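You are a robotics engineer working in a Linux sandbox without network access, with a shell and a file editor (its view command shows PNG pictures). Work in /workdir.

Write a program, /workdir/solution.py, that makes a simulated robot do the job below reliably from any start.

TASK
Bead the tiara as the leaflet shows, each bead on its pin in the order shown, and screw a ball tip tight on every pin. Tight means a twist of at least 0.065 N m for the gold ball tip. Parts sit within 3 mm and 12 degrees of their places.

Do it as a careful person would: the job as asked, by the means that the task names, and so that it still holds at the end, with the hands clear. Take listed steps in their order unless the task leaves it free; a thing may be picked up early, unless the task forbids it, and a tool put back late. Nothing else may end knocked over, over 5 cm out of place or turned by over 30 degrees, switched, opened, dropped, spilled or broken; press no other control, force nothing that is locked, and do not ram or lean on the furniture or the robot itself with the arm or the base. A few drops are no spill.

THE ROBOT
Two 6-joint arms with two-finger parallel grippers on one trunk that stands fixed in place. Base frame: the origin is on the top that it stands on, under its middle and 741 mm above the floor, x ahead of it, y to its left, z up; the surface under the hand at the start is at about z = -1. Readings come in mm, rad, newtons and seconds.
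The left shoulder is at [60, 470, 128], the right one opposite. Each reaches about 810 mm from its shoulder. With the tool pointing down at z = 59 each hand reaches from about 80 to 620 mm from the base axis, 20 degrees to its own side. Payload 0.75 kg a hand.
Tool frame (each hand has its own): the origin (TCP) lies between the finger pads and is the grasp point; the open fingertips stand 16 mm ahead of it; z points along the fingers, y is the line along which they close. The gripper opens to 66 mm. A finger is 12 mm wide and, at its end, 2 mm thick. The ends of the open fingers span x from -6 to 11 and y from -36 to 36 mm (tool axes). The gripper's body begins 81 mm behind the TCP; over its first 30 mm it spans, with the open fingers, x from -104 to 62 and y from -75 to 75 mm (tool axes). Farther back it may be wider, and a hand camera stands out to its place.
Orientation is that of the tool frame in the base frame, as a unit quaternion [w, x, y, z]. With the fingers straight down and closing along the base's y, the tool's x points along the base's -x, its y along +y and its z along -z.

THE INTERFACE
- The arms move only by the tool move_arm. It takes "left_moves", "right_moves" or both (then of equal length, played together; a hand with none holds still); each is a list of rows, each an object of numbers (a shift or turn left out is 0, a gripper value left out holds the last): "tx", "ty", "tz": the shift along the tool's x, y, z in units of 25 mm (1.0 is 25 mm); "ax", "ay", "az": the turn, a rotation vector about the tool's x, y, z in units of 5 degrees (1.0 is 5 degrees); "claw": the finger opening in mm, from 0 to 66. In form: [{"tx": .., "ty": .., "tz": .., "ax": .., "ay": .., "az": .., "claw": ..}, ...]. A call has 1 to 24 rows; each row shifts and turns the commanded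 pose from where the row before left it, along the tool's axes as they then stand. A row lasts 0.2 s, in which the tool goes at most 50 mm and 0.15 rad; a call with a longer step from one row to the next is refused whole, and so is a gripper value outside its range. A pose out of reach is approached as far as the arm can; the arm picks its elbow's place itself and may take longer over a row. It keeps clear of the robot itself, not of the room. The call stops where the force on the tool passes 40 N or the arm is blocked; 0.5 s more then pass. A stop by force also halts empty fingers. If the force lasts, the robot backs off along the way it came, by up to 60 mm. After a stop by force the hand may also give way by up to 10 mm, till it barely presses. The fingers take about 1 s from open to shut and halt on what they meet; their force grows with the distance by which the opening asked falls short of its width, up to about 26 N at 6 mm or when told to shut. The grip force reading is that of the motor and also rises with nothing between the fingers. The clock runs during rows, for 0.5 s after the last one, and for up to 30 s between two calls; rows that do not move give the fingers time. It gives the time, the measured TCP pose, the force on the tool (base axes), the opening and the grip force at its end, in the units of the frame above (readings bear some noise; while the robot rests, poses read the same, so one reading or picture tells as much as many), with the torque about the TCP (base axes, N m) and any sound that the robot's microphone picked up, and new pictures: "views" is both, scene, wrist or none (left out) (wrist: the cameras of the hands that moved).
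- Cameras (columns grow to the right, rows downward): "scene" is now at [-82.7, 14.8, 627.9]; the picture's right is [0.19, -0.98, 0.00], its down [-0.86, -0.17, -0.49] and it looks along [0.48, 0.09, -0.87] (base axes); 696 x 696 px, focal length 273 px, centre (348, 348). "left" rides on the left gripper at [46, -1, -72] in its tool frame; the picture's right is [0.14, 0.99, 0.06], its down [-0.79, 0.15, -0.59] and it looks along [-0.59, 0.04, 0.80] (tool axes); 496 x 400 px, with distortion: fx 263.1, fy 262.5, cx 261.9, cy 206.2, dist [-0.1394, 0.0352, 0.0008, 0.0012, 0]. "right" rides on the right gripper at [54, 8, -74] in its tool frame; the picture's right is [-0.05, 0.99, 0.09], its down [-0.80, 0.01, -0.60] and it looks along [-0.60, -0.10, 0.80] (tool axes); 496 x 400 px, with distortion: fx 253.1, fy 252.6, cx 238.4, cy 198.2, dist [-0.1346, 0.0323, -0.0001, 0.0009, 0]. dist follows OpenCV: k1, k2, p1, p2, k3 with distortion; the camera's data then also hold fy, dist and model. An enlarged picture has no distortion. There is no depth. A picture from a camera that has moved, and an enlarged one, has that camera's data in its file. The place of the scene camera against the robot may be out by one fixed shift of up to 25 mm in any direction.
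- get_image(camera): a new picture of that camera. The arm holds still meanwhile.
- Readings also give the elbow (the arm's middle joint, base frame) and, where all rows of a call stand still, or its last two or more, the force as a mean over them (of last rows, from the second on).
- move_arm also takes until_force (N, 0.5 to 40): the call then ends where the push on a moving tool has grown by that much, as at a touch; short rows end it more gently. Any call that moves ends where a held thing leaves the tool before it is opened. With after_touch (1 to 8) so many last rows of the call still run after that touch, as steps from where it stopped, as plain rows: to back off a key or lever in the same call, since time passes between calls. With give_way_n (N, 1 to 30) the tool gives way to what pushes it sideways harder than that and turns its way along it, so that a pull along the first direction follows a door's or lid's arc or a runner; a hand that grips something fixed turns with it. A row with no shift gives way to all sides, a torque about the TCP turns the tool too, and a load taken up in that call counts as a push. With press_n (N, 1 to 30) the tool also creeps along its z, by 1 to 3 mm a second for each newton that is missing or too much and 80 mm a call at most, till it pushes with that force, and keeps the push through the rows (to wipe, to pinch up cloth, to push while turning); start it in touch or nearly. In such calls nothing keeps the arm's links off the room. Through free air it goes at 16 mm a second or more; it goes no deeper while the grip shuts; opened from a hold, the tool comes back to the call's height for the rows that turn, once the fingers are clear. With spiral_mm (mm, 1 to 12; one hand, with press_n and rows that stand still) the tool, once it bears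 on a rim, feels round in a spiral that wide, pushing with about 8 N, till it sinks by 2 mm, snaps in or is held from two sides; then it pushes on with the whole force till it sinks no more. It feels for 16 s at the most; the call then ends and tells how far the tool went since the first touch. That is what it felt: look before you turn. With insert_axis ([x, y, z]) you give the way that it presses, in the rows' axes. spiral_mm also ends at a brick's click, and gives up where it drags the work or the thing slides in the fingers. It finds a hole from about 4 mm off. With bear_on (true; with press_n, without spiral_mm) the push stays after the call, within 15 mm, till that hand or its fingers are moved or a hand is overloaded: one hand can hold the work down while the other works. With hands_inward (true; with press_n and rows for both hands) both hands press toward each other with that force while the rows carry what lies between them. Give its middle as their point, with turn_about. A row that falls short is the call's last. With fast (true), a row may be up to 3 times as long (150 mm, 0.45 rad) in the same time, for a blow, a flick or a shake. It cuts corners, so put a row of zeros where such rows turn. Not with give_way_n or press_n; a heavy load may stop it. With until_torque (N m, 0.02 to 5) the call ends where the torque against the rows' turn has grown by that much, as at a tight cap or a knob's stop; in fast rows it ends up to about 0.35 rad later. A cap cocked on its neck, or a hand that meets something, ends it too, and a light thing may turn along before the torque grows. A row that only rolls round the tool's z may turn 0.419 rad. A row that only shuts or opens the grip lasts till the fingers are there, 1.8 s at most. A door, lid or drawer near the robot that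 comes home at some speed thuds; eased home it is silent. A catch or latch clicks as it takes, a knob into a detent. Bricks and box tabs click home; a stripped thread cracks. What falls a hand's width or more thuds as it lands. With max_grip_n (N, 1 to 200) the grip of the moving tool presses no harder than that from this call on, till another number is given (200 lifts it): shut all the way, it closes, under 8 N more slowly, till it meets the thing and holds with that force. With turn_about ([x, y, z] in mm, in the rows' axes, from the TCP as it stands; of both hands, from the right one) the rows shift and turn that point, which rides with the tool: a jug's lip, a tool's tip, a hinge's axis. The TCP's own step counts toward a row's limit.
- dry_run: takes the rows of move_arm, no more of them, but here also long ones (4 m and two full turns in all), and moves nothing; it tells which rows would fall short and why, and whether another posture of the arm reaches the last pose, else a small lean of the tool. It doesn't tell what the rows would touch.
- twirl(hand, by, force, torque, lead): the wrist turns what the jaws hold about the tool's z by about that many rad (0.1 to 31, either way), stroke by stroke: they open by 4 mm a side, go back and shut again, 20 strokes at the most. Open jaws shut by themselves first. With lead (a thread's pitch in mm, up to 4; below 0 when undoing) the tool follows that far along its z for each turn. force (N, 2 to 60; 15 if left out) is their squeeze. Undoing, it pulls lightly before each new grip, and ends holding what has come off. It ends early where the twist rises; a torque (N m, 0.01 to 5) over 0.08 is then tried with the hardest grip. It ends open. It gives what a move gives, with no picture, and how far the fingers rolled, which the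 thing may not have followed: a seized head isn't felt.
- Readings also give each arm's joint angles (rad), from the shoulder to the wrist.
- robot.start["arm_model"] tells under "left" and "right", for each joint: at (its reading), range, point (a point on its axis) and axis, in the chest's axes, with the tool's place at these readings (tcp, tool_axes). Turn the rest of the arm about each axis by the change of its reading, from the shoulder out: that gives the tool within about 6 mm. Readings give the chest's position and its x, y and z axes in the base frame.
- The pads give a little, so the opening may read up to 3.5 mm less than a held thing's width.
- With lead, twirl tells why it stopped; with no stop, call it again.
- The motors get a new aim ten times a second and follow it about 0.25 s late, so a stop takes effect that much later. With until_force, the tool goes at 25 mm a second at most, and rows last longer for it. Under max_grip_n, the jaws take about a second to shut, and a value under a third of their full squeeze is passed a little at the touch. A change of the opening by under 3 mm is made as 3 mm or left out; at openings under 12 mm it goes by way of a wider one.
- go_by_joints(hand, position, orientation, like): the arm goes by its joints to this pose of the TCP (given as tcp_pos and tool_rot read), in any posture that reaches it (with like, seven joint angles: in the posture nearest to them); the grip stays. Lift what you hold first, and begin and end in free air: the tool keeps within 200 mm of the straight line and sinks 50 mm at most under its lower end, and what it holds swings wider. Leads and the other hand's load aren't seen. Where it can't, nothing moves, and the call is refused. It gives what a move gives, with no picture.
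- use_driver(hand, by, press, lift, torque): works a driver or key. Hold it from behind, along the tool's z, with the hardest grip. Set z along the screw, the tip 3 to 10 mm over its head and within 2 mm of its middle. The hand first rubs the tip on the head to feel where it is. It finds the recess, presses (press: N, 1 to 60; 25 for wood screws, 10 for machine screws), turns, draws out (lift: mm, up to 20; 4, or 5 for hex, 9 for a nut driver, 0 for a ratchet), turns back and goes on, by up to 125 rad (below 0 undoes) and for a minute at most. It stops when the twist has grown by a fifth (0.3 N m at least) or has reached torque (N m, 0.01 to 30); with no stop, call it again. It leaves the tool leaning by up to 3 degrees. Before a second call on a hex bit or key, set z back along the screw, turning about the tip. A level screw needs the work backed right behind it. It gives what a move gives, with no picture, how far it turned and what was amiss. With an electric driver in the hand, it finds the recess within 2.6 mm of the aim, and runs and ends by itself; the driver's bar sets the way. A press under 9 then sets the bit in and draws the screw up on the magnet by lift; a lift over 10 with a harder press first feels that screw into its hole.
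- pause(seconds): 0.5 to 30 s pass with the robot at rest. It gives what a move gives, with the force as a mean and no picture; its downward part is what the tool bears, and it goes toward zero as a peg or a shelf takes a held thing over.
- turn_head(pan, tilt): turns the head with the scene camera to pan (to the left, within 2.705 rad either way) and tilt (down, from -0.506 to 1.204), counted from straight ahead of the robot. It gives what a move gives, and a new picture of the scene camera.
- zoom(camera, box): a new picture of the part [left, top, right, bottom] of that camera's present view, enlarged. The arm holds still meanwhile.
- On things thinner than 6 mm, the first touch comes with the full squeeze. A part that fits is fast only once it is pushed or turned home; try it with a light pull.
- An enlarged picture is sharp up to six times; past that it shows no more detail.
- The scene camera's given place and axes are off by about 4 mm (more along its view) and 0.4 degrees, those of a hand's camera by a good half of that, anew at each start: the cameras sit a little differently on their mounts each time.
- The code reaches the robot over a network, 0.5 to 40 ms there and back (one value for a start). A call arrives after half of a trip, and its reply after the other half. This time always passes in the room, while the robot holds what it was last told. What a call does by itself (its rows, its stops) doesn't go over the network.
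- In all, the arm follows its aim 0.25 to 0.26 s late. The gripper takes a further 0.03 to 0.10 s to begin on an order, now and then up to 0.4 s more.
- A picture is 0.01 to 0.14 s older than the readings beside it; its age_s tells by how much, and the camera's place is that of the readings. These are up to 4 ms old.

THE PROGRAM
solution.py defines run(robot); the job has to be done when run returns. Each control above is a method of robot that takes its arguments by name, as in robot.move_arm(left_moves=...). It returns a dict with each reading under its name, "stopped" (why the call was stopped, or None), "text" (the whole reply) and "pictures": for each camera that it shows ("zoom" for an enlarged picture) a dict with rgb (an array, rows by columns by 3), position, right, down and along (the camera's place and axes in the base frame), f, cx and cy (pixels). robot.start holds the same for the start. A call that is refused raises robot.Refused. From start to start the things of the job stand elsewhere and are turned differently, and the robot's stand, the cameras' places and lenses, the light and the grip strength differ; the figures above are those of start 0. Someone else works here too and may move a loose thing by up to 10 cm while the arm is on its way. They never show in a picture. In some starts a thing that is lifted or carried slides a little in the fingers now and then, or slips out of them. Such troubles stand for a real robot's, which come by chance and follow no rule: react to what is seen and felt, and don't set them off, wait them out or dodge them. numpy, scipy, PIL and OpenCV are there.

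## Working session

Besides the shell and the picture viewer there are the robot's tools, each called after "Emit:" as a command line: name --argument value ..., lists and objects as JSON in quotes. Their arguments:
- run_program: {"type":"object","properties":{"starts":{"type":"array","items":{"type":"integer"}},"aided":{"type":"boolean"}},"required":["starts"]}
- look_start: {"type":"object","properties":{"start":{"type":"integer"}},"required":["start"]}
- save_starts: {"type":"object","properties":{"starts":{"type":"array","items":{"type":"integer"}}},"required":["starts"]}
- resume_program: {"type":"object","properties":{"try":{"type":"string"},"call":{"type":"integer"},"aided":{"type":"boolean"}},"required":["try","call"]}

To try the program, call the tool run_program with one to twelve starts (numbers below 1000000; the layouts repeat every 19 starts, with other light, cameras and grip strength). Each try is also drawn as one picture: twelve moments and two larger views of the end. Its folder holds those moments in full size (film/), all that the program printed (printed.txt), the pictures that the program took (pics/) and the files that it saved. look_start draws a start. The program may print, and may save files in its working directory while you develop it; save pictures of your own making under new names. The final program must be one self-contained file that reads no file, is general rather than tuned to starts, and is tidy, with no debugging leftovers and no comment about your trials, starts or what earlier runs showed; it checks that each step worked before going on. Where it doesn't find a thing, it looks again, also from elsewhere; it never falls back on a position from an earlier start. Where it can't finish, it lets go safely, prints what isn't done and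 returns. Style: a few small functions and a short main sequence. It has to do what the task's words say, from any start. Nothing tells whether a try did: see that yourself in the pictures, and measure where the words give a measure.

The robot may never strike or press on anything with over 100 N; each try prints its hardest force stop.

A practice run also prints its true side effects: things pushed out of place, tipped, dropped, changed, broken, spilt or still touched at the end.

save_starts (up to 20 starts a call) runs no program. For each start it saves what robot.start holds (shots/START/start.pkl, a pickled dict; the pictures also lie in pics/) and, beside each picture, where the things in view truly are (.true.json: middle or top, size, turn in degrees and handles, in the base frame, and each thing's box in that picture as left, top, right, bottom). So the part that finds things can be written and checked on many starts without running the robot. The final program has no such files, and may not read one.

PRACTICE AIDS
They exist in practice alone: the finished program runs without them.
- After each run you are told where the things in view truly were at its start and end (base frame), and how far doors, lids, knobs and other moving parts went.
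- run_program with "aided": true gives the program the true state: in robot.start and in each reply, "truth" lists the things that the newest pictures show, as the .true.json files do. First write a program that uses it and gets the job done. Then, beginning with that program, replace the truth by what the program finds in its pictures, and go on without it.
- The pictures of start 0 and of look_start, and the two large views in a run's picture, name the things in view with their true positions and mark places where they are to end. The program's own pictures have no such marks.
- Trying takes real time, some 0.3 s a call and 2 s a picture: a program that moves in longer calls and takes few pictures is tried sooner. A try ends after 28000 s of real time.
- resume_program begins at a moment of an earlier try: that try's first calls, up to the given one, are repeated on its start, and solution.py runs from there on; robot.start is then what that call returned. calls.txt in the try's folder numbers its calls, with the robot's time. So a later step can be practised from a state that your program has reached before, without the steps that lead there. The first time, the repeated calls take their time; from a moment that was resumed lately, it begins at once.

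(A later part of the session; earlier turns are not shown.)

```bash
cd /workdir && cat src/b_view.py src/c_things.py
```

```text
# ---------------------------------------------------------------- pictures

def contrast(jump, tint):
    """How well a jump in log colour suits an edge; tint weighs red, green, blue and any change."""
    tint = np.asarray(tint, np.float32)
    return (jump * tint[..., :3]).sum(-1) + tint[..., 3] * length(jump)


def hue(colours):
    """Red and blue against green, of a list of log colours."""
    return np.median(colours[:, ::2] - colours[:, 1:2], axis=0)


def camera_of(picture):
    return Pose(picture["position"], turn(rotvec(np.array([picture[k] for k in ("right", "down", "along")]).T)))


def enlarge(robot, name, lens, camera, point, radius):
    """A view of what lies within a radius of a point, from a camera with the given lens and pose."""
    x, y, depth = camera.inverse()(point)
    at, (k1, k2) = np.array([x, y]) / depth, lens.get("dist", (0, 0))[:2]
    size, spread = np.array(lens["rgb"].shape[1::-1]), min(at @ at, 2.0)
    half = size / 2 / np.clip(size[1] / 2 * depth / (lens["f"] * radius), 1.02, 6)
    middle = np.clip(at * (1 + k1 * spread + k2 * spread ** 2) * lens["f"] + [lens["cx"], lens["cy"]], half, size - half)
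    return View(robot.zoom(camera=name, box=np.r_[middle - half, middle + half].tolist())["pictures"]["zoom"], camera)


class View:
    """A picture without distortion, and the pose of its camera."""

    def __init__(self, picture, camera):
        self.camera, self.f, self.centre = camera, picture["f"], np.array([picture["cx"], picture["cy"]]) - 0.5
        self.log = cv2.GaussianBlur(np.log(picture["rgb"].astype(np.float32) + 15), (0, 0), 0.8)
        self.hidden = np.zeros(self.log.shape[:2], np.uint8)

    def project(self, points):
        c = (points - self.camera.p) @ self.camera.R
        return c[..., :2] / np.maximum(c[..., 2:], 1.0) * self.f + self.centre

    def at_height(self, pixel, z):
        ray = self.camera.R @ np.r_[(pixel - self.centre) / self.f, 1.0]
        return self.camera.p + ray * (z - self.camera.p[2]) / min(ray[2], -1e-3)

    def px_per_mm(self, point):
        return self.f / max((point - self.camera.p) @ self.camera.axis, 1.0)

    def sample(self, image, pixels):
        flat = pixels.astype(np.float32).reshape(len(pixels), -1, 2)
        out = cv2.remap(image, flat[..., 0], flat[..., 1], cv2.INTER_LINEAR, borderMode=cv2.BORDER_REPLICATE)
        return out.reshape(pixels.shape[:-1] + image.shape[2:])

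    def shows(self, pixels, margin=2):
        return ((pixels > margin) & (pixels < np.array(self.hidden.shape[::-1]) - 1 - margin)).all(-1)

    def cover(self, mask, solid):
        pixels = self.project(solid[(solid - self.camera.p) @ self.camera.axis > 10])
        if len(pixels) > 2:
            cv2.fillConvexPoly(mask, cv2.convexHull(np.round(np.clip(pixels, -30000, 30000) * 8).astype(np.int32)), 255, shift=3)

    def hide(self, solids):
        """Mark convex solids as blocking the sight."""
        mask = np.zeros_like(self.hidden)
        for solid in solids:
            self.cover(mask, solid)
        self.hidden |= cv2.dilate(mask, np.ones((5, 5), np.uint8))

    def outline(self, solids, tint, covers=()):
        """Points on the free silhouette of convex solids, each with its outward normal in the picture and its tint."""
        mask, points, normals = self.hidden.copy(), [], []
        for solid in [*solids, *covers]:
            self.cover(mask, solid)
        for solid in solids:
            pixels = self.project(solid)
            ring = cv2.convexHull(pixels.astype(np.float32), returnPoints=False)[:, 0]
            ring = np.r_[ring, ring[0]]
            sides = np.diff(pixels[ring], axis=0)
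            run = np.r_[0, np.cumsum(length(sides))]
            count = int(np.clip(run[-1] / 4, 12, 160))
            at = (np.arange(count) + 0.5) * run[-1] / count
            points.append(np.array([np.interp(at, run, solid[ring, k]) for k in range(3)]).T)
            normals.append(unit(sides[np.searchsorted(run, at) - 1][:, ::-1] * [1, -1]))
        points, normals = np.vstack(points), np.vstack(normals)
        pixels = self.project(points)
        free = self.shows(pixels) & (self.sample(mask, pixels + 2.5 * normals) == 0)
        return points[free], normals[free], np.tile(tint, (free.sum(), 1))

    def edges(self, pixels, normals, tints, reach):
        """For each outline point the offset of the best edge along its normal, and that edge's strength."""
        steps = np.arange(-np.ceil(reach) - 2, np.ceil(reach) + 2.5, 0.5)
        colours = self.sample(self.log, pixels[:, None] + normals[:, None] * steps[:, None])
        strength, steps = np.maximum(contrast(colours[:, :-4] - colours[:, 4:], tints[:, None]), 0), steps[2:-2]
        peak = (strength[:, 1:-1] >= strength[:, :-2]) & (strength[:, 1:-1] >= strength[:, 2:])
        liking = np.sqrt(strength[:, 1:-1]) * peak * np.exp(-0.5 * (steps[1:-1] / reach) ** 2)
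        best, each = liking.argmax(1) + 1, np.arange(len(pixels))
        a, b, c = (strength[each, best + k] for k in (-1, 0, 1))
        return steps[best] + 0.25 * np.clip((a - c) / (a - 2 * b + c - 1e-6), -1, 1), b * (liking.max(1) > 0)

    def fit(self, thing, pose, reaches, doubt):
        """Move a thing's pose till its outline lies on edges; also tells the share of it that does.

        reaches are search widths in px; doubt is how far the pose may be out along and about its own axes.
        """
        axes = np.kron(np.eye(2), pose.R)
        total, stiffness, share = np.zeros(6), axes / np.square(doubt) @ axes.T, 0.0
        for reach in reaches:
            points, normals, tints = thing.outline(self, pose)
            if len(points) < 10:
                return pose, 0.0
            miss, strength = self.edges(self.project(points), normals, tints, reach)
            c = self.camera.inverse()(points)
            slope = np.c_[normals, -(normals * c[:, :2]).sum(1) / c[:, 2]] * (self.f / c[:, 2:]) @ self.camera.R.T
            J, step = np.c_[slope, np.cross(points - pose.p, slope)], np.zeros(6)
            trust = strength ** 2 / (strength ** 2 + 0.05 ** 2)
            for width in (reach, reach / 2, reach / 3):
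                weight = trust / (1 + ((miss - J @ step) / width) ** 2) ** 2 / (2 + reach) ** 2
                step = np.linalg.solve(J.T @ (J * weight[:, None]) + stiffness, J.T @ (weight * miss) - stiffness @ total)
            pose, total = pose.moved(step[:3], step[3:]), total + step
            share = np.mean(trust * np.exp(-0.5 * ((miss - J @ step) / (0.45 * reach)) ** 2))
        return pose, share

    def align(self, thing, pose, reach, plane=np.eye(3)[:2]):
        """Shift a thing's pose in a plane, by up to reach mm, to where its outline matches best."""
        points, normals, tints = thing.outline(self, pose)
        if len(points) < 10:
            return pose
        scale, thin = self.px_per_mm(pose.p), slice(None, None, len(points) // 200 + 1)
        stride = max(1.0, reach * scale / 35)
        smooth, span = cv2.GaussianBlur(self.log, (0, 0), 0.6 * stride), np.arange(-reach, reach, stride / scale)
        shifts = np.array(list(product(span, span))) @ plane
        at, across = self.project(points[thin, None] + shifts), normals[thin, None] * stride
        jump = self.sample(smooth, at - across) - self.sample(smooth, at + across)
        return pose.moved(shifts[(np.tanh(contrast(jump, tints[thin, None]) / 0.25) * self.shows(at)).sum(0).argmax()])


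# ---------------------------------------------------------------- shapes of the things

GOLD = (0.6, 0.3, -0.9, 0.15)
THREAD_START = 2.8  # how far a pin's end goes into a ball tip before the thread takes


def barrel(height, *radii):
    """Profile of a bead, from its radii between the middle and an end."""
    half = list(zip(radii, np.array([0, 0.4, 0.7, 0.9, 1]) * height / 2))
    return half + [(r, -z) for r, z in half[1:]]


# For each kind of part: its profile about its middle, the tint of its edge, and its looks (red and blue against green, shine).
KINDS = {
    "purple bead": (barrel(19.1, 11, 10.6, 9.4, 7.8, 6.7), (0.2, -0.7, 0.5, 0.25), (0.55, 0.67, 0.25)),
    "red bead": (barrel(16.1, 9, 8.6, 7.6, 6.3, 5.3), (0.7, -0.5, -0.2, 0.25), (1.09, 0.07, 0.42)),
    "white bead": (barrel(13.1, 7.65, 7.35, 6.7, 5.6, 4.5), (0.0, 0.1, 0.5, 0.7), (0.04, -0.07, 0.07)),
    "blue bead": (barrel(19.2, 7, 6.9, 6.55, 6.1, 5.45), (-0.7, 0.1, 0.6, 0.2), (-0.74, 0.37, 0.08)),
    "green bead": (barrel(16.1, 9, 8.6, 7.6, 6.3, 5.3), (-0.5, 0.7, -0.2, 0.25), (-0.67, -0.52, 0.32)),
    "yellow bead": (barrel(13.1, 7.65, 7.35, 6.7, 5.6, 4.5), GOLD, (0.23, -1.16, 0.44)),
    "ball tip": ([(4.5, -7.7), (6.3, -5.2), (7, -2.8), (7, 1.8), (6.3, 4.4), (4.1, 6.8), (1.5, 7.7)], GOLD, (0.27, -0.72, 0.63)),
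}


class Kind:
    """Shape of a bead or of a ball tip at the size of the kit."""

    def __init__(self, name, size):
        profile, self.tint, self.looks = KINDS[name]
        self.name, self.is_bead, self.solid = name, name.endswith("bead"), lathe(profile) * size
        self.radius, self.height = self.solid[:, 0].max(), np.ptp(self.solid[:, 2])
        self.reach, self.bore = max(self.radius, self.height / 2), (3.2 if self.is_bead else 2.2) * size

    def depth(self, axis):
        """How far it reaches below its middle when its axis points that way."""
        return -(self.solid @ standing(axis)[2]).min()

    def rim(self, view, pose, radius):
        """A circle round the hole that faces the camera, if one does."""
        facing = unit(view.camera.p - pose.p) @ pose.axis
        if (abs(facing) if self.is_bead else -facing) > 0.3:
            return pose(lathe([(radius * self.bore, np.sign(facing) * self.height / 2)], 24))

    def crease(self, view, pose):
        """The stretch in sight of the line where a ball tip's dome meets its body."""
        outward = lathe([(1, 0)], 64) @ pose.R.T
        points = pose.p + self.radius * (outward + 0.25 * pose.axis)
        pixels = view.project(points)
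        normals = unit((view.project(points + np.cross(outward, pose.axis)) - pixels)[:, ::-1] * [1, -1])
        seen = ((unit(view.camera.p - points) * outward).sum(1) > 0.2) & (view.sample(view.hidden, pixels) == 0)
        return points[seen], normals[seen], np.tile([0, 0, 0, 0.4], (seen.sum(), 1))

    def outline(self, view, pose):
        lines, rim = [view.outline([pose(self.solid)], self.tint)], self.rim(view, pose, 1)
        if rim is not None:
            rim, outward, tints = view.outline([rim], self.tint)
            lines.append((rim, -outward, tints))
        if not self.is_bead:
            lines.append(self.crease(view, pose))
        return [np.vstack(column) for column in zip(*lines)]

    def marks_show(self, view, pose):
        """Above 0 where hole and crease are seen as they should be at this pose, below 0 where they are missing."""
        score, scale = 0.0, view.px_per_mm(pose.p)
        if self.rim(view, pose, 1) is not None:
            hole, face = (view.sample(view.log, view.project(self.rim(view, pose, radius))[None]).max(2) for radius in (0.6, 1.3))
            score += np.tanh(np.median(face - hole) / 0.3) - 0.4
        points, normals, tints = self.crease(view, pose)
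        if not self.is_bead and len(points) > 5:
            miss, strength = view.edges(view.project(points), normals, tints, 0.8 * scale)
            score += np.mean(np.tanh(strength / 0.06) * np.exp(-0.5 * (miss / scale / 0.3) ** 2)) - 0.5
        return score

    def rests(self):
        """The directions in which its axis may point when it lies loose."""
        leans = np.radians([70, 90] if self.is_bead else [83, 106])
        lying = [level(a) * np.sin(lean) + UP * np.cos(lean) for lean in leans for a in range(0, 360, 15)]
        return np.array([UP] + (lying[:36] if self.is_bead else lying + [-UP]))

    def fit(self, view, pose, doubt, sway):
        """Fit a pose that may be out by so many mm along its axes, and by sway rad."""
        reaches = [reach * view.px_per_mm(pose.p) for reach in (4, 3, 2, 1.5, 1, 0.7, 0.5, 0.4) if reach <= max(doubt)]
        return view.fit(self, pose, reaches, [*doubt, sway, sway, 0.001])

    def colour_shows(self, view, pixel, scale, grey, expected):
        """Whether the colour round a pixel is this kind's; where it is expected, it may be paled by reflections."""
        rings = np.multiply.outer([0, 0.15, 0.3, 0.45, 0.6, 0.7], lathe([(1, 0)], 16)[:, :2])
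        colours = view.sample(view.log, pixel + rings * self.radius * scale)
        body, own, white = colours[3:].reshape(-1, 3), self.looks[:2], self.name == "white bead"
        seen = hue(body) - grey
        if expected:
            return length(seen) < 0.38 if white else unit(seen) @ unit(own) > 0.75 and length(seen) > 0.22 * length(own)
        looks = np.r_[seen, 0.4 * (colours[:5, :, 2].max() - np.median(body[:, 2]))]
        nearest = min(KINDS, key=lambda name: length(looks - KINDS[name][2]))
        bright = not white or np.median(body) > np.median(view.log[::8, ::8].max(2)) - 0.1
        return nearest == self.name and bright and length(looks - self.looks) < 0.15 + 0.35 * length(self.looks)

    def spots(self, view, point, grey, expected):
        """Strength and pixel of each place where the kind shows; point is one at about that distance."""
        scale, ring, rim = view.px_per_mm(point), lathe([(1, 0)], 16)[:, :2], 20
        small = cv2.GaussianBlur(cv2.resize(view.log, None, fx=1 / scale, fy=1 / scale, interpolation=cv2.INTER_AREA), (0, 0), 0.7)
        padded, (rows, columns) = np.pad(small, ((rim, rim), (rim, rim), (0, 0)), "edge"), small.shape[:2]
        inside, outside = ([padded[y:y + rows, x:x + columns] for x, y in np.round(ring * radius + rim).astype(int)]
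                           for radius in (0.65 * self.radius, 1.3 * self.reach + 1.5))
        jumps = np.sort([contrast(a - b, self.tint) for a, b in zip(inside, outside)], axis=0)
        score = cv2.GaussianBlur(jumps[2:8].mean(0), (0, 0), 1.2)
        for y, x in np.argwhere((score == cv2.dilate(score, np.ones((15, 15)))) & (score > 0.2)):
            pixel = (np.array([x, y]) + 0.5) * scale - 0.5
            in_sight = view.shows(pixel, 0.5 * self.radius * scale) and not view.hidden[int(pixel[1]), int(pixel[0])]
            if in_sight and self.colour_shows(view, pixel, scale, grey, expected):
                yield score[y, x], pixel


class Part:
    """A loose part, the close views of it where it lies, and by how much they favour its pose over any other."""

    def __init__(self, kind, point):
        self.kind, self.pose, self.sightings, self.lead = kind, Pose(point), [], 0.0

    def learn(self, view, pixel):
        """Improve the pose by a close view in which the part shows at about a pixel; tells whether its shape is there."""
        kind, rests = self.kind, self.kind.rests()
        start = view.at_height(pixel, self.pose.p[2])
        pose, share = best(kind.fit(view, Pose(start, standing(axis)), [25] * 3, 0.05) for axis in rests)
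        if share < 0.3:
            return False
        self.intersect(self.sightings + [(view, pose)])
        starts = [(view, view.at_height(view.project(pose.p), self.pose.p[2])) for view, pose in self.sightings]
        fits = [[(view, *kind.fit(view, Pose(start, standing(axis)), [3] * 3, 0.05)) for view, start in starts] for axis in rests]
        votes = np.array([sum(share + 0.3 * kind.marks_show(view, pose) for view, pose, share in each) for each in fits])
        votes[0] += 0.04 * len(starts)
        rest = votes.argmax()
        alike = abs(rests @ rests[rest]) if kind.is_bead else rests @ rests[rest]
        self.lead = votes[rest] - votes[alike < 0.8].max()
        self.intersect([(view, kind.fit(view, pose, [2] * 3, 0.2)[0] if rest else Pose(pose.p)) for view, pose, _ in fits[rest]])
        return True

    def intersect(self, sightings):
        """Take the pose that agrees best with those seen in some views; later views count more."""
        rays = [unit(pose.p - view.camera.p) for view, pose in sightings]
        weights = [(np.eye(3) - 0.99 * np.outer(ray, ray)) * 2 ** i for i, ray in enumerate(rays)]
        middle = np.linalg.solve(sum(weights), sum(weight @ pose.p for weight, (_, pose) in zip(weights, sightings)))
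        self.pose, self.sightings = Pose(middle, standing(unit(sum(pose.axis for _, pose in sightings)))), sightings


class Pin:
    """A pin of the tiara and the kinds that are on it, from the band up."""

    def __init__(self, name, bearing, top):
        self.name, self.foot, self.top, self.stack = name, -68 * level(-bearing) + UP * 18.5, top, []


class Tiara:
    """The band with its pins, held round a disc in the middle of the board."""

    def __init__(self):
        self.size, self.pose = 1.0, Pose([290, 15, 5])
        self.pins = [Pin(*pin) for pin in (("left outer", 68.1, 42.2), ("left inner", 33.9, 52.6), ("centre", 0, 91.5),
                                           ("right inner", -33.9, 52.6), ("right outer", -68.1, 42.2))]

    def end(self, pin):
        return self.pose(np.r_[pin.foot[:2], pin.top] * self.size)

    def seat(self, pin, place, kind=None):
        """Where the middle of the part at a place up a pin belongs."""
        kind = kind or pin.stack[place]
        if kind.is_bead:
            return self.pose(pin.foot * self.size) + UP * (sum(below.height for below in pin.stack[:place]) + kind.height / 2)
        return self.end(pin) + UP * (kind.height / 2 - THREAD_START * self.size)

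    def pull(self, pin, seen):
        """Bring a pin under a point; the band turns round its disc more easily than it slides."""
        before, after = self.end(pin) - self.pose.p, seen - self.pose.p
        self.pose = self.pose.moved(0, UP * np.cross(before, after)[2] / (before[:2] @ after[:2]))
        self.pose = self.pose.moved((seen - self.end(pin)) * [1, 1, 0])

    def worn(self):
        """Solids a little larger than the parts on the pins."""
        return [kind.solid * 1.1 + self.seat(pin, i) for pin in self.pins for i, kind in enumerate(pin.stack)]

    def grey(self, view, pose):
        """The hue of the board round the band."""
        pixels = view.project(pose(lathe([(85, 0), (95, 0)]) * self.size))
        return hue(view.sample(view.log, pixels[view.shows(pixels) & (view.sample(view.hidden, pixels) == 0)]))

    def outline(self, view, pose):
        eye, solids = pose.inverse()(view.camera.p) / self.size, []
        for pin in self.pins:
            rise = pin.top - pin.foot[2]
            solids += [lathe([(4.7, 0), (4.7, -3.8)], 20) + pin.foot, lathe([(1.55, 0), (1.55, rise - 2), (0.7, rise)], 12) + pin.foot]
        for start in range(-120, 120, 8):
            wall = [(70.2, 0)] if eye @ -level(start + 4) > 70 else []
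            solids.append(np.array([-r * level(a) + UP * z for a in (start, start + 8) for r, z in [(65.8, 14.6), (70.2, 14.6)] + wall]))
        return view.outline([pose(solid * self.size) for solid in solids], GOLD, [(pose * self.pose.inverse())(solid) for solid in self.worn()])


class Thread:
    """The bright threaded stretch of a pin; its pose is that of the pin's end."""

    def __init__(self, size):
        self.solid = lathe([(1.65, -5.4), (1.65, -2.1), (0.8, -0.4)], 20) * size

    def outline(self, view, pose):
        return view.outline([pose(self.solid)], (0.7, 0.4, -0.6, 0.0))


class Leaflet:
    """The leaning card behind the board; its pose is that of the middle of its foot."""

    half_width, height, lean = 210, 260, 0.577

    def __init__(self):
        self.pose, corners = Pose([500, 0, 0]), block((0, 0), (-self.half_width, self.half_width), (0, self.height), spacing=30)
        self.solid = corners + np.outer(corners[:, 2], [self.lean, 0, 0])

    def outline(self, view, pose):
        return view.outline([pose(self.solid)], (0.0, 0.1, 0.4, 0.3))


class Fingers:
    """The two fingers at an opening, in the tool's axes."""

    END = np.array([[8.2, 0, 15], [8.2, 1.7, 15], [-1.6, 0, 15], [-1.6, 1.7, 15]])
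    ROOT = np.array([[15.4, 3, -20], [15.4, 16.5, -20], [-13.5, 3.1, -20], [-13.5, 16.5, -20]])

    def __init__(self, opening):
        self.opening = opening

    def both(self, points):
        return [(points + [0, self.opening / 2, 0]) * [1, side, 1] for side in (1, -1)]

    def cut(self, z):
        return self.END + (self.ROOT - self.END) * (15 - z) / 35

    def solids(self):
        return self.both(np.vstack([self.END, self.cut(-55)])) + self.both(block((-24, 32), (5, 45), (-36, -55)))

    def outline(self, view, pose):
        line = view.outline([pose(solid) for solid in self.both(np.vstack([self.END, self.ROOT]))], (-0.33, -0.33, -0.33, 0.1))
        near_end = pose.inverse()(line[0])[:, 2] > -12
        return [column[near_end] for column in line]
```

```bash
cd /workdir && cat src/e_bench.py src/g_pick.py
```

```text
# ---------------------------------------------------------------- the bench and ways through it

HOVER = 22
SPARE = 0.08
SPINS = np.array([turn(UP * np.radians(spin)) for spin in range(0, 360, 15)])


class Bench:
    """What stands on the table, and where a hand may go among it."""

    PEGS = np.array(list(product((-101, -41, 19), (-236, -181, -126, 126, 181, 236), [4])))
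    CLIPS = np.array([-68 * level(131), -68 * level(-131)]) + UP * 19
    MOUNTS = np.array([[0, 0, 50, 56]] + [[60, y, top, radius] for y in (470, -470) for top, radius in ((170, 75), (14, 103))])

    def __init__(self):
        self.tiara, self.leaflet, self.loose = Tiara(), Leaflet(), []
        self.kit = self.tiara.pose

    @property
    def board(self):
        """The board lies as the kit was found, and slides along with the tiara."""
        return Pose([*self.tiara.pose.p[:2], self.kit.p[2]], self.kit.R)

    def slabs(self, points):
        """For table, board, disc and band: how far points lie outside each, and how far above it."""
        x, y, z = np.moveaxis(self.board.inverse()(points) / self.tiara.size, -1, 0)
        r = np.hypot(x, y)
        outside = [r * 0 - 1e3, np.maximum(abs(x + 23.5) - 120.5, abs(y) - 282), r - 66, np.maximum(abs(r - 68) - 2.5, x - 48)]
        return np.array(outside) * self.tiara.size, np.array([z + 11.5, z, z - 12, z - 15]) * self.tiara.size

    def floor(self, point):
        """The point under a point on which a thing would come to rest."""
        outside, above = self.slabs(point)
        return point - UP * above[:3][outside[:3] < 0].min()

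    def is_open(self, point):
        """Whether a loose part can lie at a point: not on the robot's own mounts, nor in the band."""
        in_band = self.slabs(point)[0][3] < 4
        return point[0] > -20 and not in_band and (length(self.MOUNTS[:, :2] - point[:2]) > self.MOUNTS[:, 3]).all()

    def columns(self, but):
        """Top middle and radius of each upright round obstacle."""
        tiara, size = self.tiara, self.tiara.size
        found = [[*top, 1.5] for top in self.board(self.PEGS * size)] + [[*top, 9] for top in self.board(self.CLIPS * size)]
        found += [[*part.pose.p + UP * part.kind.reach, part.kind.reach + 1] for part in self.loose if part is not but]
        for pin in tiara.pins:
            found += [[*tiara.pose(pin.foot * size), 5]] + [[*tiara.end(pin), 4]] * (pin is not but)
            found += [[*tiara.seat(pin, i) + UP * kind.height * 0.4, kind.radius] for i, kind in enumerate(pin.stack) if pin is not but]
        return np.vstack([found, self.MOUNTS])

    def clearings(self, arms, but):
        """Level spots, clear of other things, that both hands can reach; the roomiest first."""
        columns, found = self.columns(but), []
        for point in product(range(110, 420, 20), range(-120, 121, 20), [0]):
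            spot = self.floor(np.array(point, float))
            ground = [self.floor(spot + 14 * level(a))[2] for a in range(0, 360, 45)]
            room = min((length(columns[:, :2] - spot[:2]) - columns[:, 3]).min(), self.gaps(spot[None] + UP * 20, columns)[4, 0] - 70)
            reached = all(length(spot + UP * 240 - arm.chain.shoulder) < 585 for arm in arms)
            if reached and room > 22 and np.ptp(ground) < 1 and self.slabs(spot)[0][3] > 14:
                found.append((min(room, 45) + 0.5 * spot[2] - 0.05 * length(spot - self.tiara.pose.p), spot))
        return [spot for _, spot in sorted(found, key=lambda item: -item[0])]

    def gaps(self, points, columns):
        """The distance of each point from each obstacle."""
        outside, above = self.slabs(points)
        x, y, z = self.leaflet.pose.inverse()(points).T
        card = np.maximum.reduce([(z * Leaflet.lean - x) * 0.86 - 4, abs(y) - Leaflet.half_width - 4, z - Leaflet.height - 4])
        lamp, wall = length(np.c_[x - 60, y - 350, z - 300]) - 100, 170 - x
        pole = np.hypot(points[:, 0] + 0.13 * points[:, 2], points[:, 1]) - 42
        near = columns[length(columns[:, :2] - points[:, :2].mean(0)) < 220 + columns[:, 3]]
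        beside = np.hypot(points[:, 0] - near[:, :1], points[:, 1] - near[:, 1:2]) - near[:, 3:]
        return np.vstack([np.maximum(outside, above), card, lamp, wall, pole, np.maximum(beside, points[:, 2] - near[:, 2:3])])

    def room(self, arm, pose):
        cloud, margin = arm.cloud(arm.opening)
        return (self.gaps(pose(cloud), self.columns(None)) - margin).min()

    def stances(self, arm, site, tilt, point, opening, but=None, rise=HOVER, leeway=0):
        """Cost and pose of each way to have a site at a point of the tool, tilted against the site's axis; best first."""
        poses = [Pose(site.p - R @ point, R) for R in site.R @ SPINS @ pointing_down(0, tilt) if R[2, 2] < -0.45 and abs(R[2, 1]) < 0.3]
        if not poses:
            return []
        (cloud, margin), columns, found = arm.cloud(opening), self.columns(but), []
        sight = np.linspace(point, arm.eye.p, 16)[1:]
        for pose in poses:
            gaps = (self.gaps(pose(cloud), columns) - margin).min(1)
            q = arm.chain.inverse(pose, SPARE) if gaps.min() > -leeway else None
            if q is not None and arm.chain.inverse(pose.moved(UP * rise), SPARE) is not None:
                strain = 0.1 * q[5] ** 2 + 0.3 * q[3] ** 2 + 3 * np.exp(-3 * q[2]) + 10 * abs(pose.R[2, 1])
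                hidden = max(6 - self.gaps(pose(sight), columns).min(), 0)
                found.append((3 * np.exp(-gaps / 5).sum() + 10 * max(-gaps.min(), 0) + strain + hidden, pose))
        return sorted(found, key=first)

    def shortfall(self, arm, path):
        """By how much the hand comes too near to anything along a list of joint angles; more room is asked far from both ends."""
        (cloud, margin), columns = arm.cloud(arm.opening, laden=True), self.columns(None)
        steps = [q for a, b in zip(path, path[1:]) for q in np.linspace(a, b, 2 + int(abs(b - a).max() / 0.03))]
        hands = [arm.chain.pose(q)(cloud) for q in steps]
        gaps = np.array([(self.gaps(hand, columns) - margin).min() for hand in hands])
        out, back = (0.2 * np.array([length(hand - hands[end]).mean() for hand in hands]) + min(gaps[end], 2) - 2 for end in (0, -1))
        return (np.minimum(np.minimum(out, back), 10) - gaps).max()

    def route(self, arm, goal):
        """Joint angles that lead to a goal, as low over the table as is safe; or None."""
        tried = []
        for via, rises in product([[]] + [[q] for q in arm.waypoints], sorted(product((0, 25, 55, 100, 160), repeat=2), key=sum)):
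            path = [arm.raised(arm.q, rises[0]), *via, arm.raised(goal, rises[1]), goal]
            tried.append((self.shortfall(arm, [arm.q] + path), path))
            if tried[-1][0] <= 0:
                break
        shortfall, path = min(tried, key=first)
        return path if shortfall < 8 else None


# ---------------------------------------------------------------- picking up and setting down

LEANS = {0: 8, 8: 10, 16: 13, None: 30}  # the cost of setting a part down at each lean (degrees), or just as it lay


class Held(Part):
    """A part as it sits in the fingers of a tool that takes it at a pose: they centre it, and square it if they can."""

    def __init__(self, part, tool):
        inside = tool.inverse() * part.pose
        axis = inside.axis * (-1 if part.kind.is_bead and inside.axis[2] > 0 else 1)
        super().__init__(part.kind, inside.p * [1, 0, 1])
        self.crosswise, self.tilt_as_taken = abs(axis[1]) > 0.35, tilt_of(tool.R[2])
        self.pose.R = inside.R if self.crosswise else pointing_down(0, tilt_of(axis)).T


def pinch(part, slant):
    """Where the middle of a part is to sit in the axes of a tool that is so many degrees off the vertical."""
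    below = (part.kind.depth(part.pose.axis) - 2 - 4 * np.sin(np.radians(slant))) / np.cos(np.radians(min(slant, 70)))
    return np.array([3.3 if part.kind.is_bead or slant > 3 else 0.7, 0, np.clip(15 - below, 9, 12)])


def span(kind):
    """The opening with which the fingers come and go."""
    return 2 * kind.radius + 9


def tilt_of(axis):
    """The tilt in degrees that a tool needs to have an axis, given in its own axes, upright."""
    return np.degrees(np.arctan2(axis[0], -axis[2]))


def watch(cell, arm, part):
    """Take a close view of a loose part and learn from it; tells whether it is there."""
    view, at = arm.look(part.pose.p, 30), part.pose.p
    seen = [(length(other.pose.p - at), pixel) for _, pixel, other in cell.parts_in(view, at, arm.grey, [part.kind], expected=True)]
    if part.kind.colour_shows(view, view.project(at), view.px_per_mm(at), arm.grey, expected=True):
        seen.append((10, view.project(at)))
    return any(off < 25 and part.learn(view, pixel) for off, pixel in sorted(seen, key=first))


def lookouts(cell, point, gap, subject):
    """The handier arm that can look at a point from a gap beyond its fingers, with cost and pose of each way to do it."""
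    for arm in sorted(cell.arms, key=lambda arm: length(arm.chain.shoulder - point) - 60 * (abs(arm.q - arm.park).max() > 0.06)):
        ways = [(cost + abs(tilt + 15) / 15, pose) for tilt in (-30, -15, 0, 38)
                for cost, pose in cell.bench.stances(arm, Pose(point), tilt, np.array([3.3, 0, gap]), 45, subject, rise=0)]
        if ways:
            return arm, sorted(ways, key=first)
    return None, []


def circle(cell, point, subject, count, gap=68):
    """Take a hand to so many lookouts on different sides of a point, one after the other."""
    (arm, ways), rays = lookouts(cell, point, gap, subject), []
    ways = [(cost, pose, unit(point - pose(arm.eye.p))) for cost, pose in ways]
    while ways and len(rays) < count:
        ways.sort(key=lambda way: way[0] + sum(15 * max(0.8 - angle(way[2], other), 0) for other in rays))
        _, pose, ray = ways.pop(0)
        if cell.can_go(arm, pose):
            rays.append(ray)
            cell.go(arm, pose, 45)
            yield arm


def inspect(cell, part):
    """Look at a part from several sides, till it is clear how it lies; tells whether it is there."""
    part.sightings, misses = [], 0
    for arm in circle(cell, part.pose.p, part, 5):
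        misses += not watch(cell, arm, part)
        if len(part.sightings) > 1 and part.lead > 0.2 or misses > 1 + len(part.sightings):
            break
    return len(part.sightings) > 1


def suspects(cell, kind, near):
    """Parts of a kind: those known, then those that the head sees anew, then those that the hands' cameras find."""
    for again in (False, True):
        if again:
            cell.survey()
        yield from sorted((part for part in cell.bench.loose if part.kind is kind), key=lambda part: length(part.pose.p - near))
    for point in sorted(product(range(50, 540, 120), range(-420, 421, 120), [0]), key=lambda point: length(point - cell.tiara.pose.p)):
        point = cell.bench.floor(np.array(point, float))
        for arm in circle(cell, point, None, 1, gap=150):
            for _, _, part in list(cell.parts_in(arm.look(point, 105), point, arm.grey, [kind])):
                cell.bench.loose.append(part)
                yield part


def locate(cell, kind, near):
    """A loose part of a kind, with its pose known from close by."""
    for part in suspects(cell, kind, near):
        if inspect(cell, part):
            return part
        cell.bench.loose.remove(part)
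    raise Setback(f"no {kind.name} is found")


def holds(cell, part, tilts, slack=9, leeway=0):
    """Cost, arm, pose and opening of ways to take a part so that its axis has one of the tilts against the tool."""
    kind, opening = part.kind, 2 * part.kind.radius + slack
    sites = [part.pose] + [Pose(part.pose.p, standing(-part.pose.axis))] * kind.is_bead
    for arm, site, tilt in product(cell.arms, sites, tilts):
        point = pinch(part, abs(abs(tilt) - np.degrees(angle(site.axis, UP))))
        for cost, pose in cell.bench.stances(arm, site, tilt, point, opening, part, leeway=leeway)[:1]:
            yield cost + abs(tilt) / 15, arm, pose, opening


def crosswise_holds(cell, part, slack, leeway):
    """The same for taking a lying part by its ends, or askew."""
    opening = 2 * part.kind.reach + slack + 1
    for arm, tilt in product(cell.arms, (0, 12, -12, 24, -24, 36, -36)):
        for cost, pose in cell.bench.stances(arm, Pose(part.pose.p), tilt, pinch(part, abs(tilt)), opening, part, leeway=leeway):
            along = abs(pose.R[:, 1] @ part.pose.axis)
            if along > 0.4:
                yield cost + abs(tilt) / 15 + 20 * (1 - along), arm, pose, opening


def take(cell, arm, part, pose, opening):
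    """Pick a part up with the tool at about the given pose; tells whether it lay as planned and was taken."""
    planned, kind = part.pose, part.kind
    cell.go(arm, pose.moved(UP * HOVER), opening)
    if not watch(cell, arm, part):
        raise Setback(f"the {kind.name} is not where it was seen")
    agreement = part.pose.axis @ planned.axis
    if (abs(agreement) if kind.is_bead else agreement) < np.cos(0.17) or length(part.pose.p - planned.p) > 4:
        return False
    pose = pose.moved(part.pose.p - planned.p)
    arm.glide(pose.moved(UP * 9))
    arm.glide(pose, touching=True)
    arm.grip(0)
    arm.held = Held(part, arm.tool)
    cell.bench.loose.remove(part)
    arm.rise(HOVER)
    check_hold(arm)
    return True


def check_hold(arm):
    kind = arm.held.kind
    if arm.opening < 2 * kind.radius - 5:
        arm.held = None
        raise Setback(f"the {kind.name} is not in the fingers")


def follow_held(arm, view):
    """Bring the pose of the held part in the fingers up to date, and mark it as hiding."""
    check_hold(arm)
    kind, tool = arm.held.kind, arm.tool
    now, doubts = tool * arm.held.pose, ([1, 0.7, 1.5], 0.06 if kind.is_bead else 0.01)
    pose, share = best(kind.fit(view, start, *doubts) for start in (now, view.align(kind, now, 5, np.array([UP, tool.R[:, 1] * 0.2]))))
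    fits = [(pose, share + 0.2)] + [kind.fit(view, pose.moved(0, tool.R[:, 1] * slip), *doubts) for slip in (-0.45, -0.22, 0.22, 0.45)]
    pose, share = best((pose, share + 0.3 * kind.marks_show(view, pose)) for pose, share in fits)
    if share > 0.5:
        arm.held.pose = tool.inverse() * pose
    view.hide([(tool * arm.held.pose)(kind.solid * 1.05)])


def headroom(held, R):
    """How high the middle of a held part is when it, or a fingertip before it, comes to the floor."""
    return UP * max(held.kind.depth(R @ held.pose.axis), 1 - ((Fingers.END - held.pose.p) @ R[2]).min())


def placing(cell, arm, held, lean, spots, handy=True):
    """A pose of the tool that has a held part at a lean on one of the spots, handy for the next grip; or None."""
    if held.crosswise and lean is not None:
        return None
    tilt = held.tilt_as_taken if lean is None else tilt_of(held.pose.axis) - np.sign(held.pose.axis[0]) * lean
    middle = headroom(held, pointing_down(0, tilt))
    for spot in spots:
        for _, pose in cell.bench.stances(arm, Pose(spot + middle), tilt, held.pose.p, 2 * held.kind.reach + 9, held):
            lying = Part(held.kind, spot + middle)
            lying.pose.R = standing(pose.R @ held.pose.axis)
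            if lean is not None or not handy or lying.pose.axis[2] < -0.7 or any(holds(cell, lying, (0, 54, -54, 66, -66))):
                return pose


def set_down(cell, arm):
    """Set the held part down where both hands can reach it, upright if that can be done."""
    part, spots = arm.held, cell.bench.clearings(cell.arms, None)
    poses = (placing(cell, arm, part, lean, spots, handy) for handy in (True, False) for lean in LEANS)
    pose = next(filter(None, poses), None)
    if pose is None:
        raise Setback(f"there is no place to set the {part.kind.name} down")
    cell.go(arm, pose.moved(UP * HOVER))
    follow_held(arm, arm.look(arm.tool(part.pose.p), 25))
    middle = pose(part.pose.p)
    pose = pose.moved(cell.bench.floor(middle) + headroom(part, pose.R) - middle)
    arm.glide(pose.moved(UP * 7))
    arm.glide(pose, touching=True)
    arm.grip(arm.opening + 10)
    arm.held = None
    cell.bench.loose.append(Part(part.kind, arm.tool(part.pose.p)))
    arm.rise(HOVER)
```

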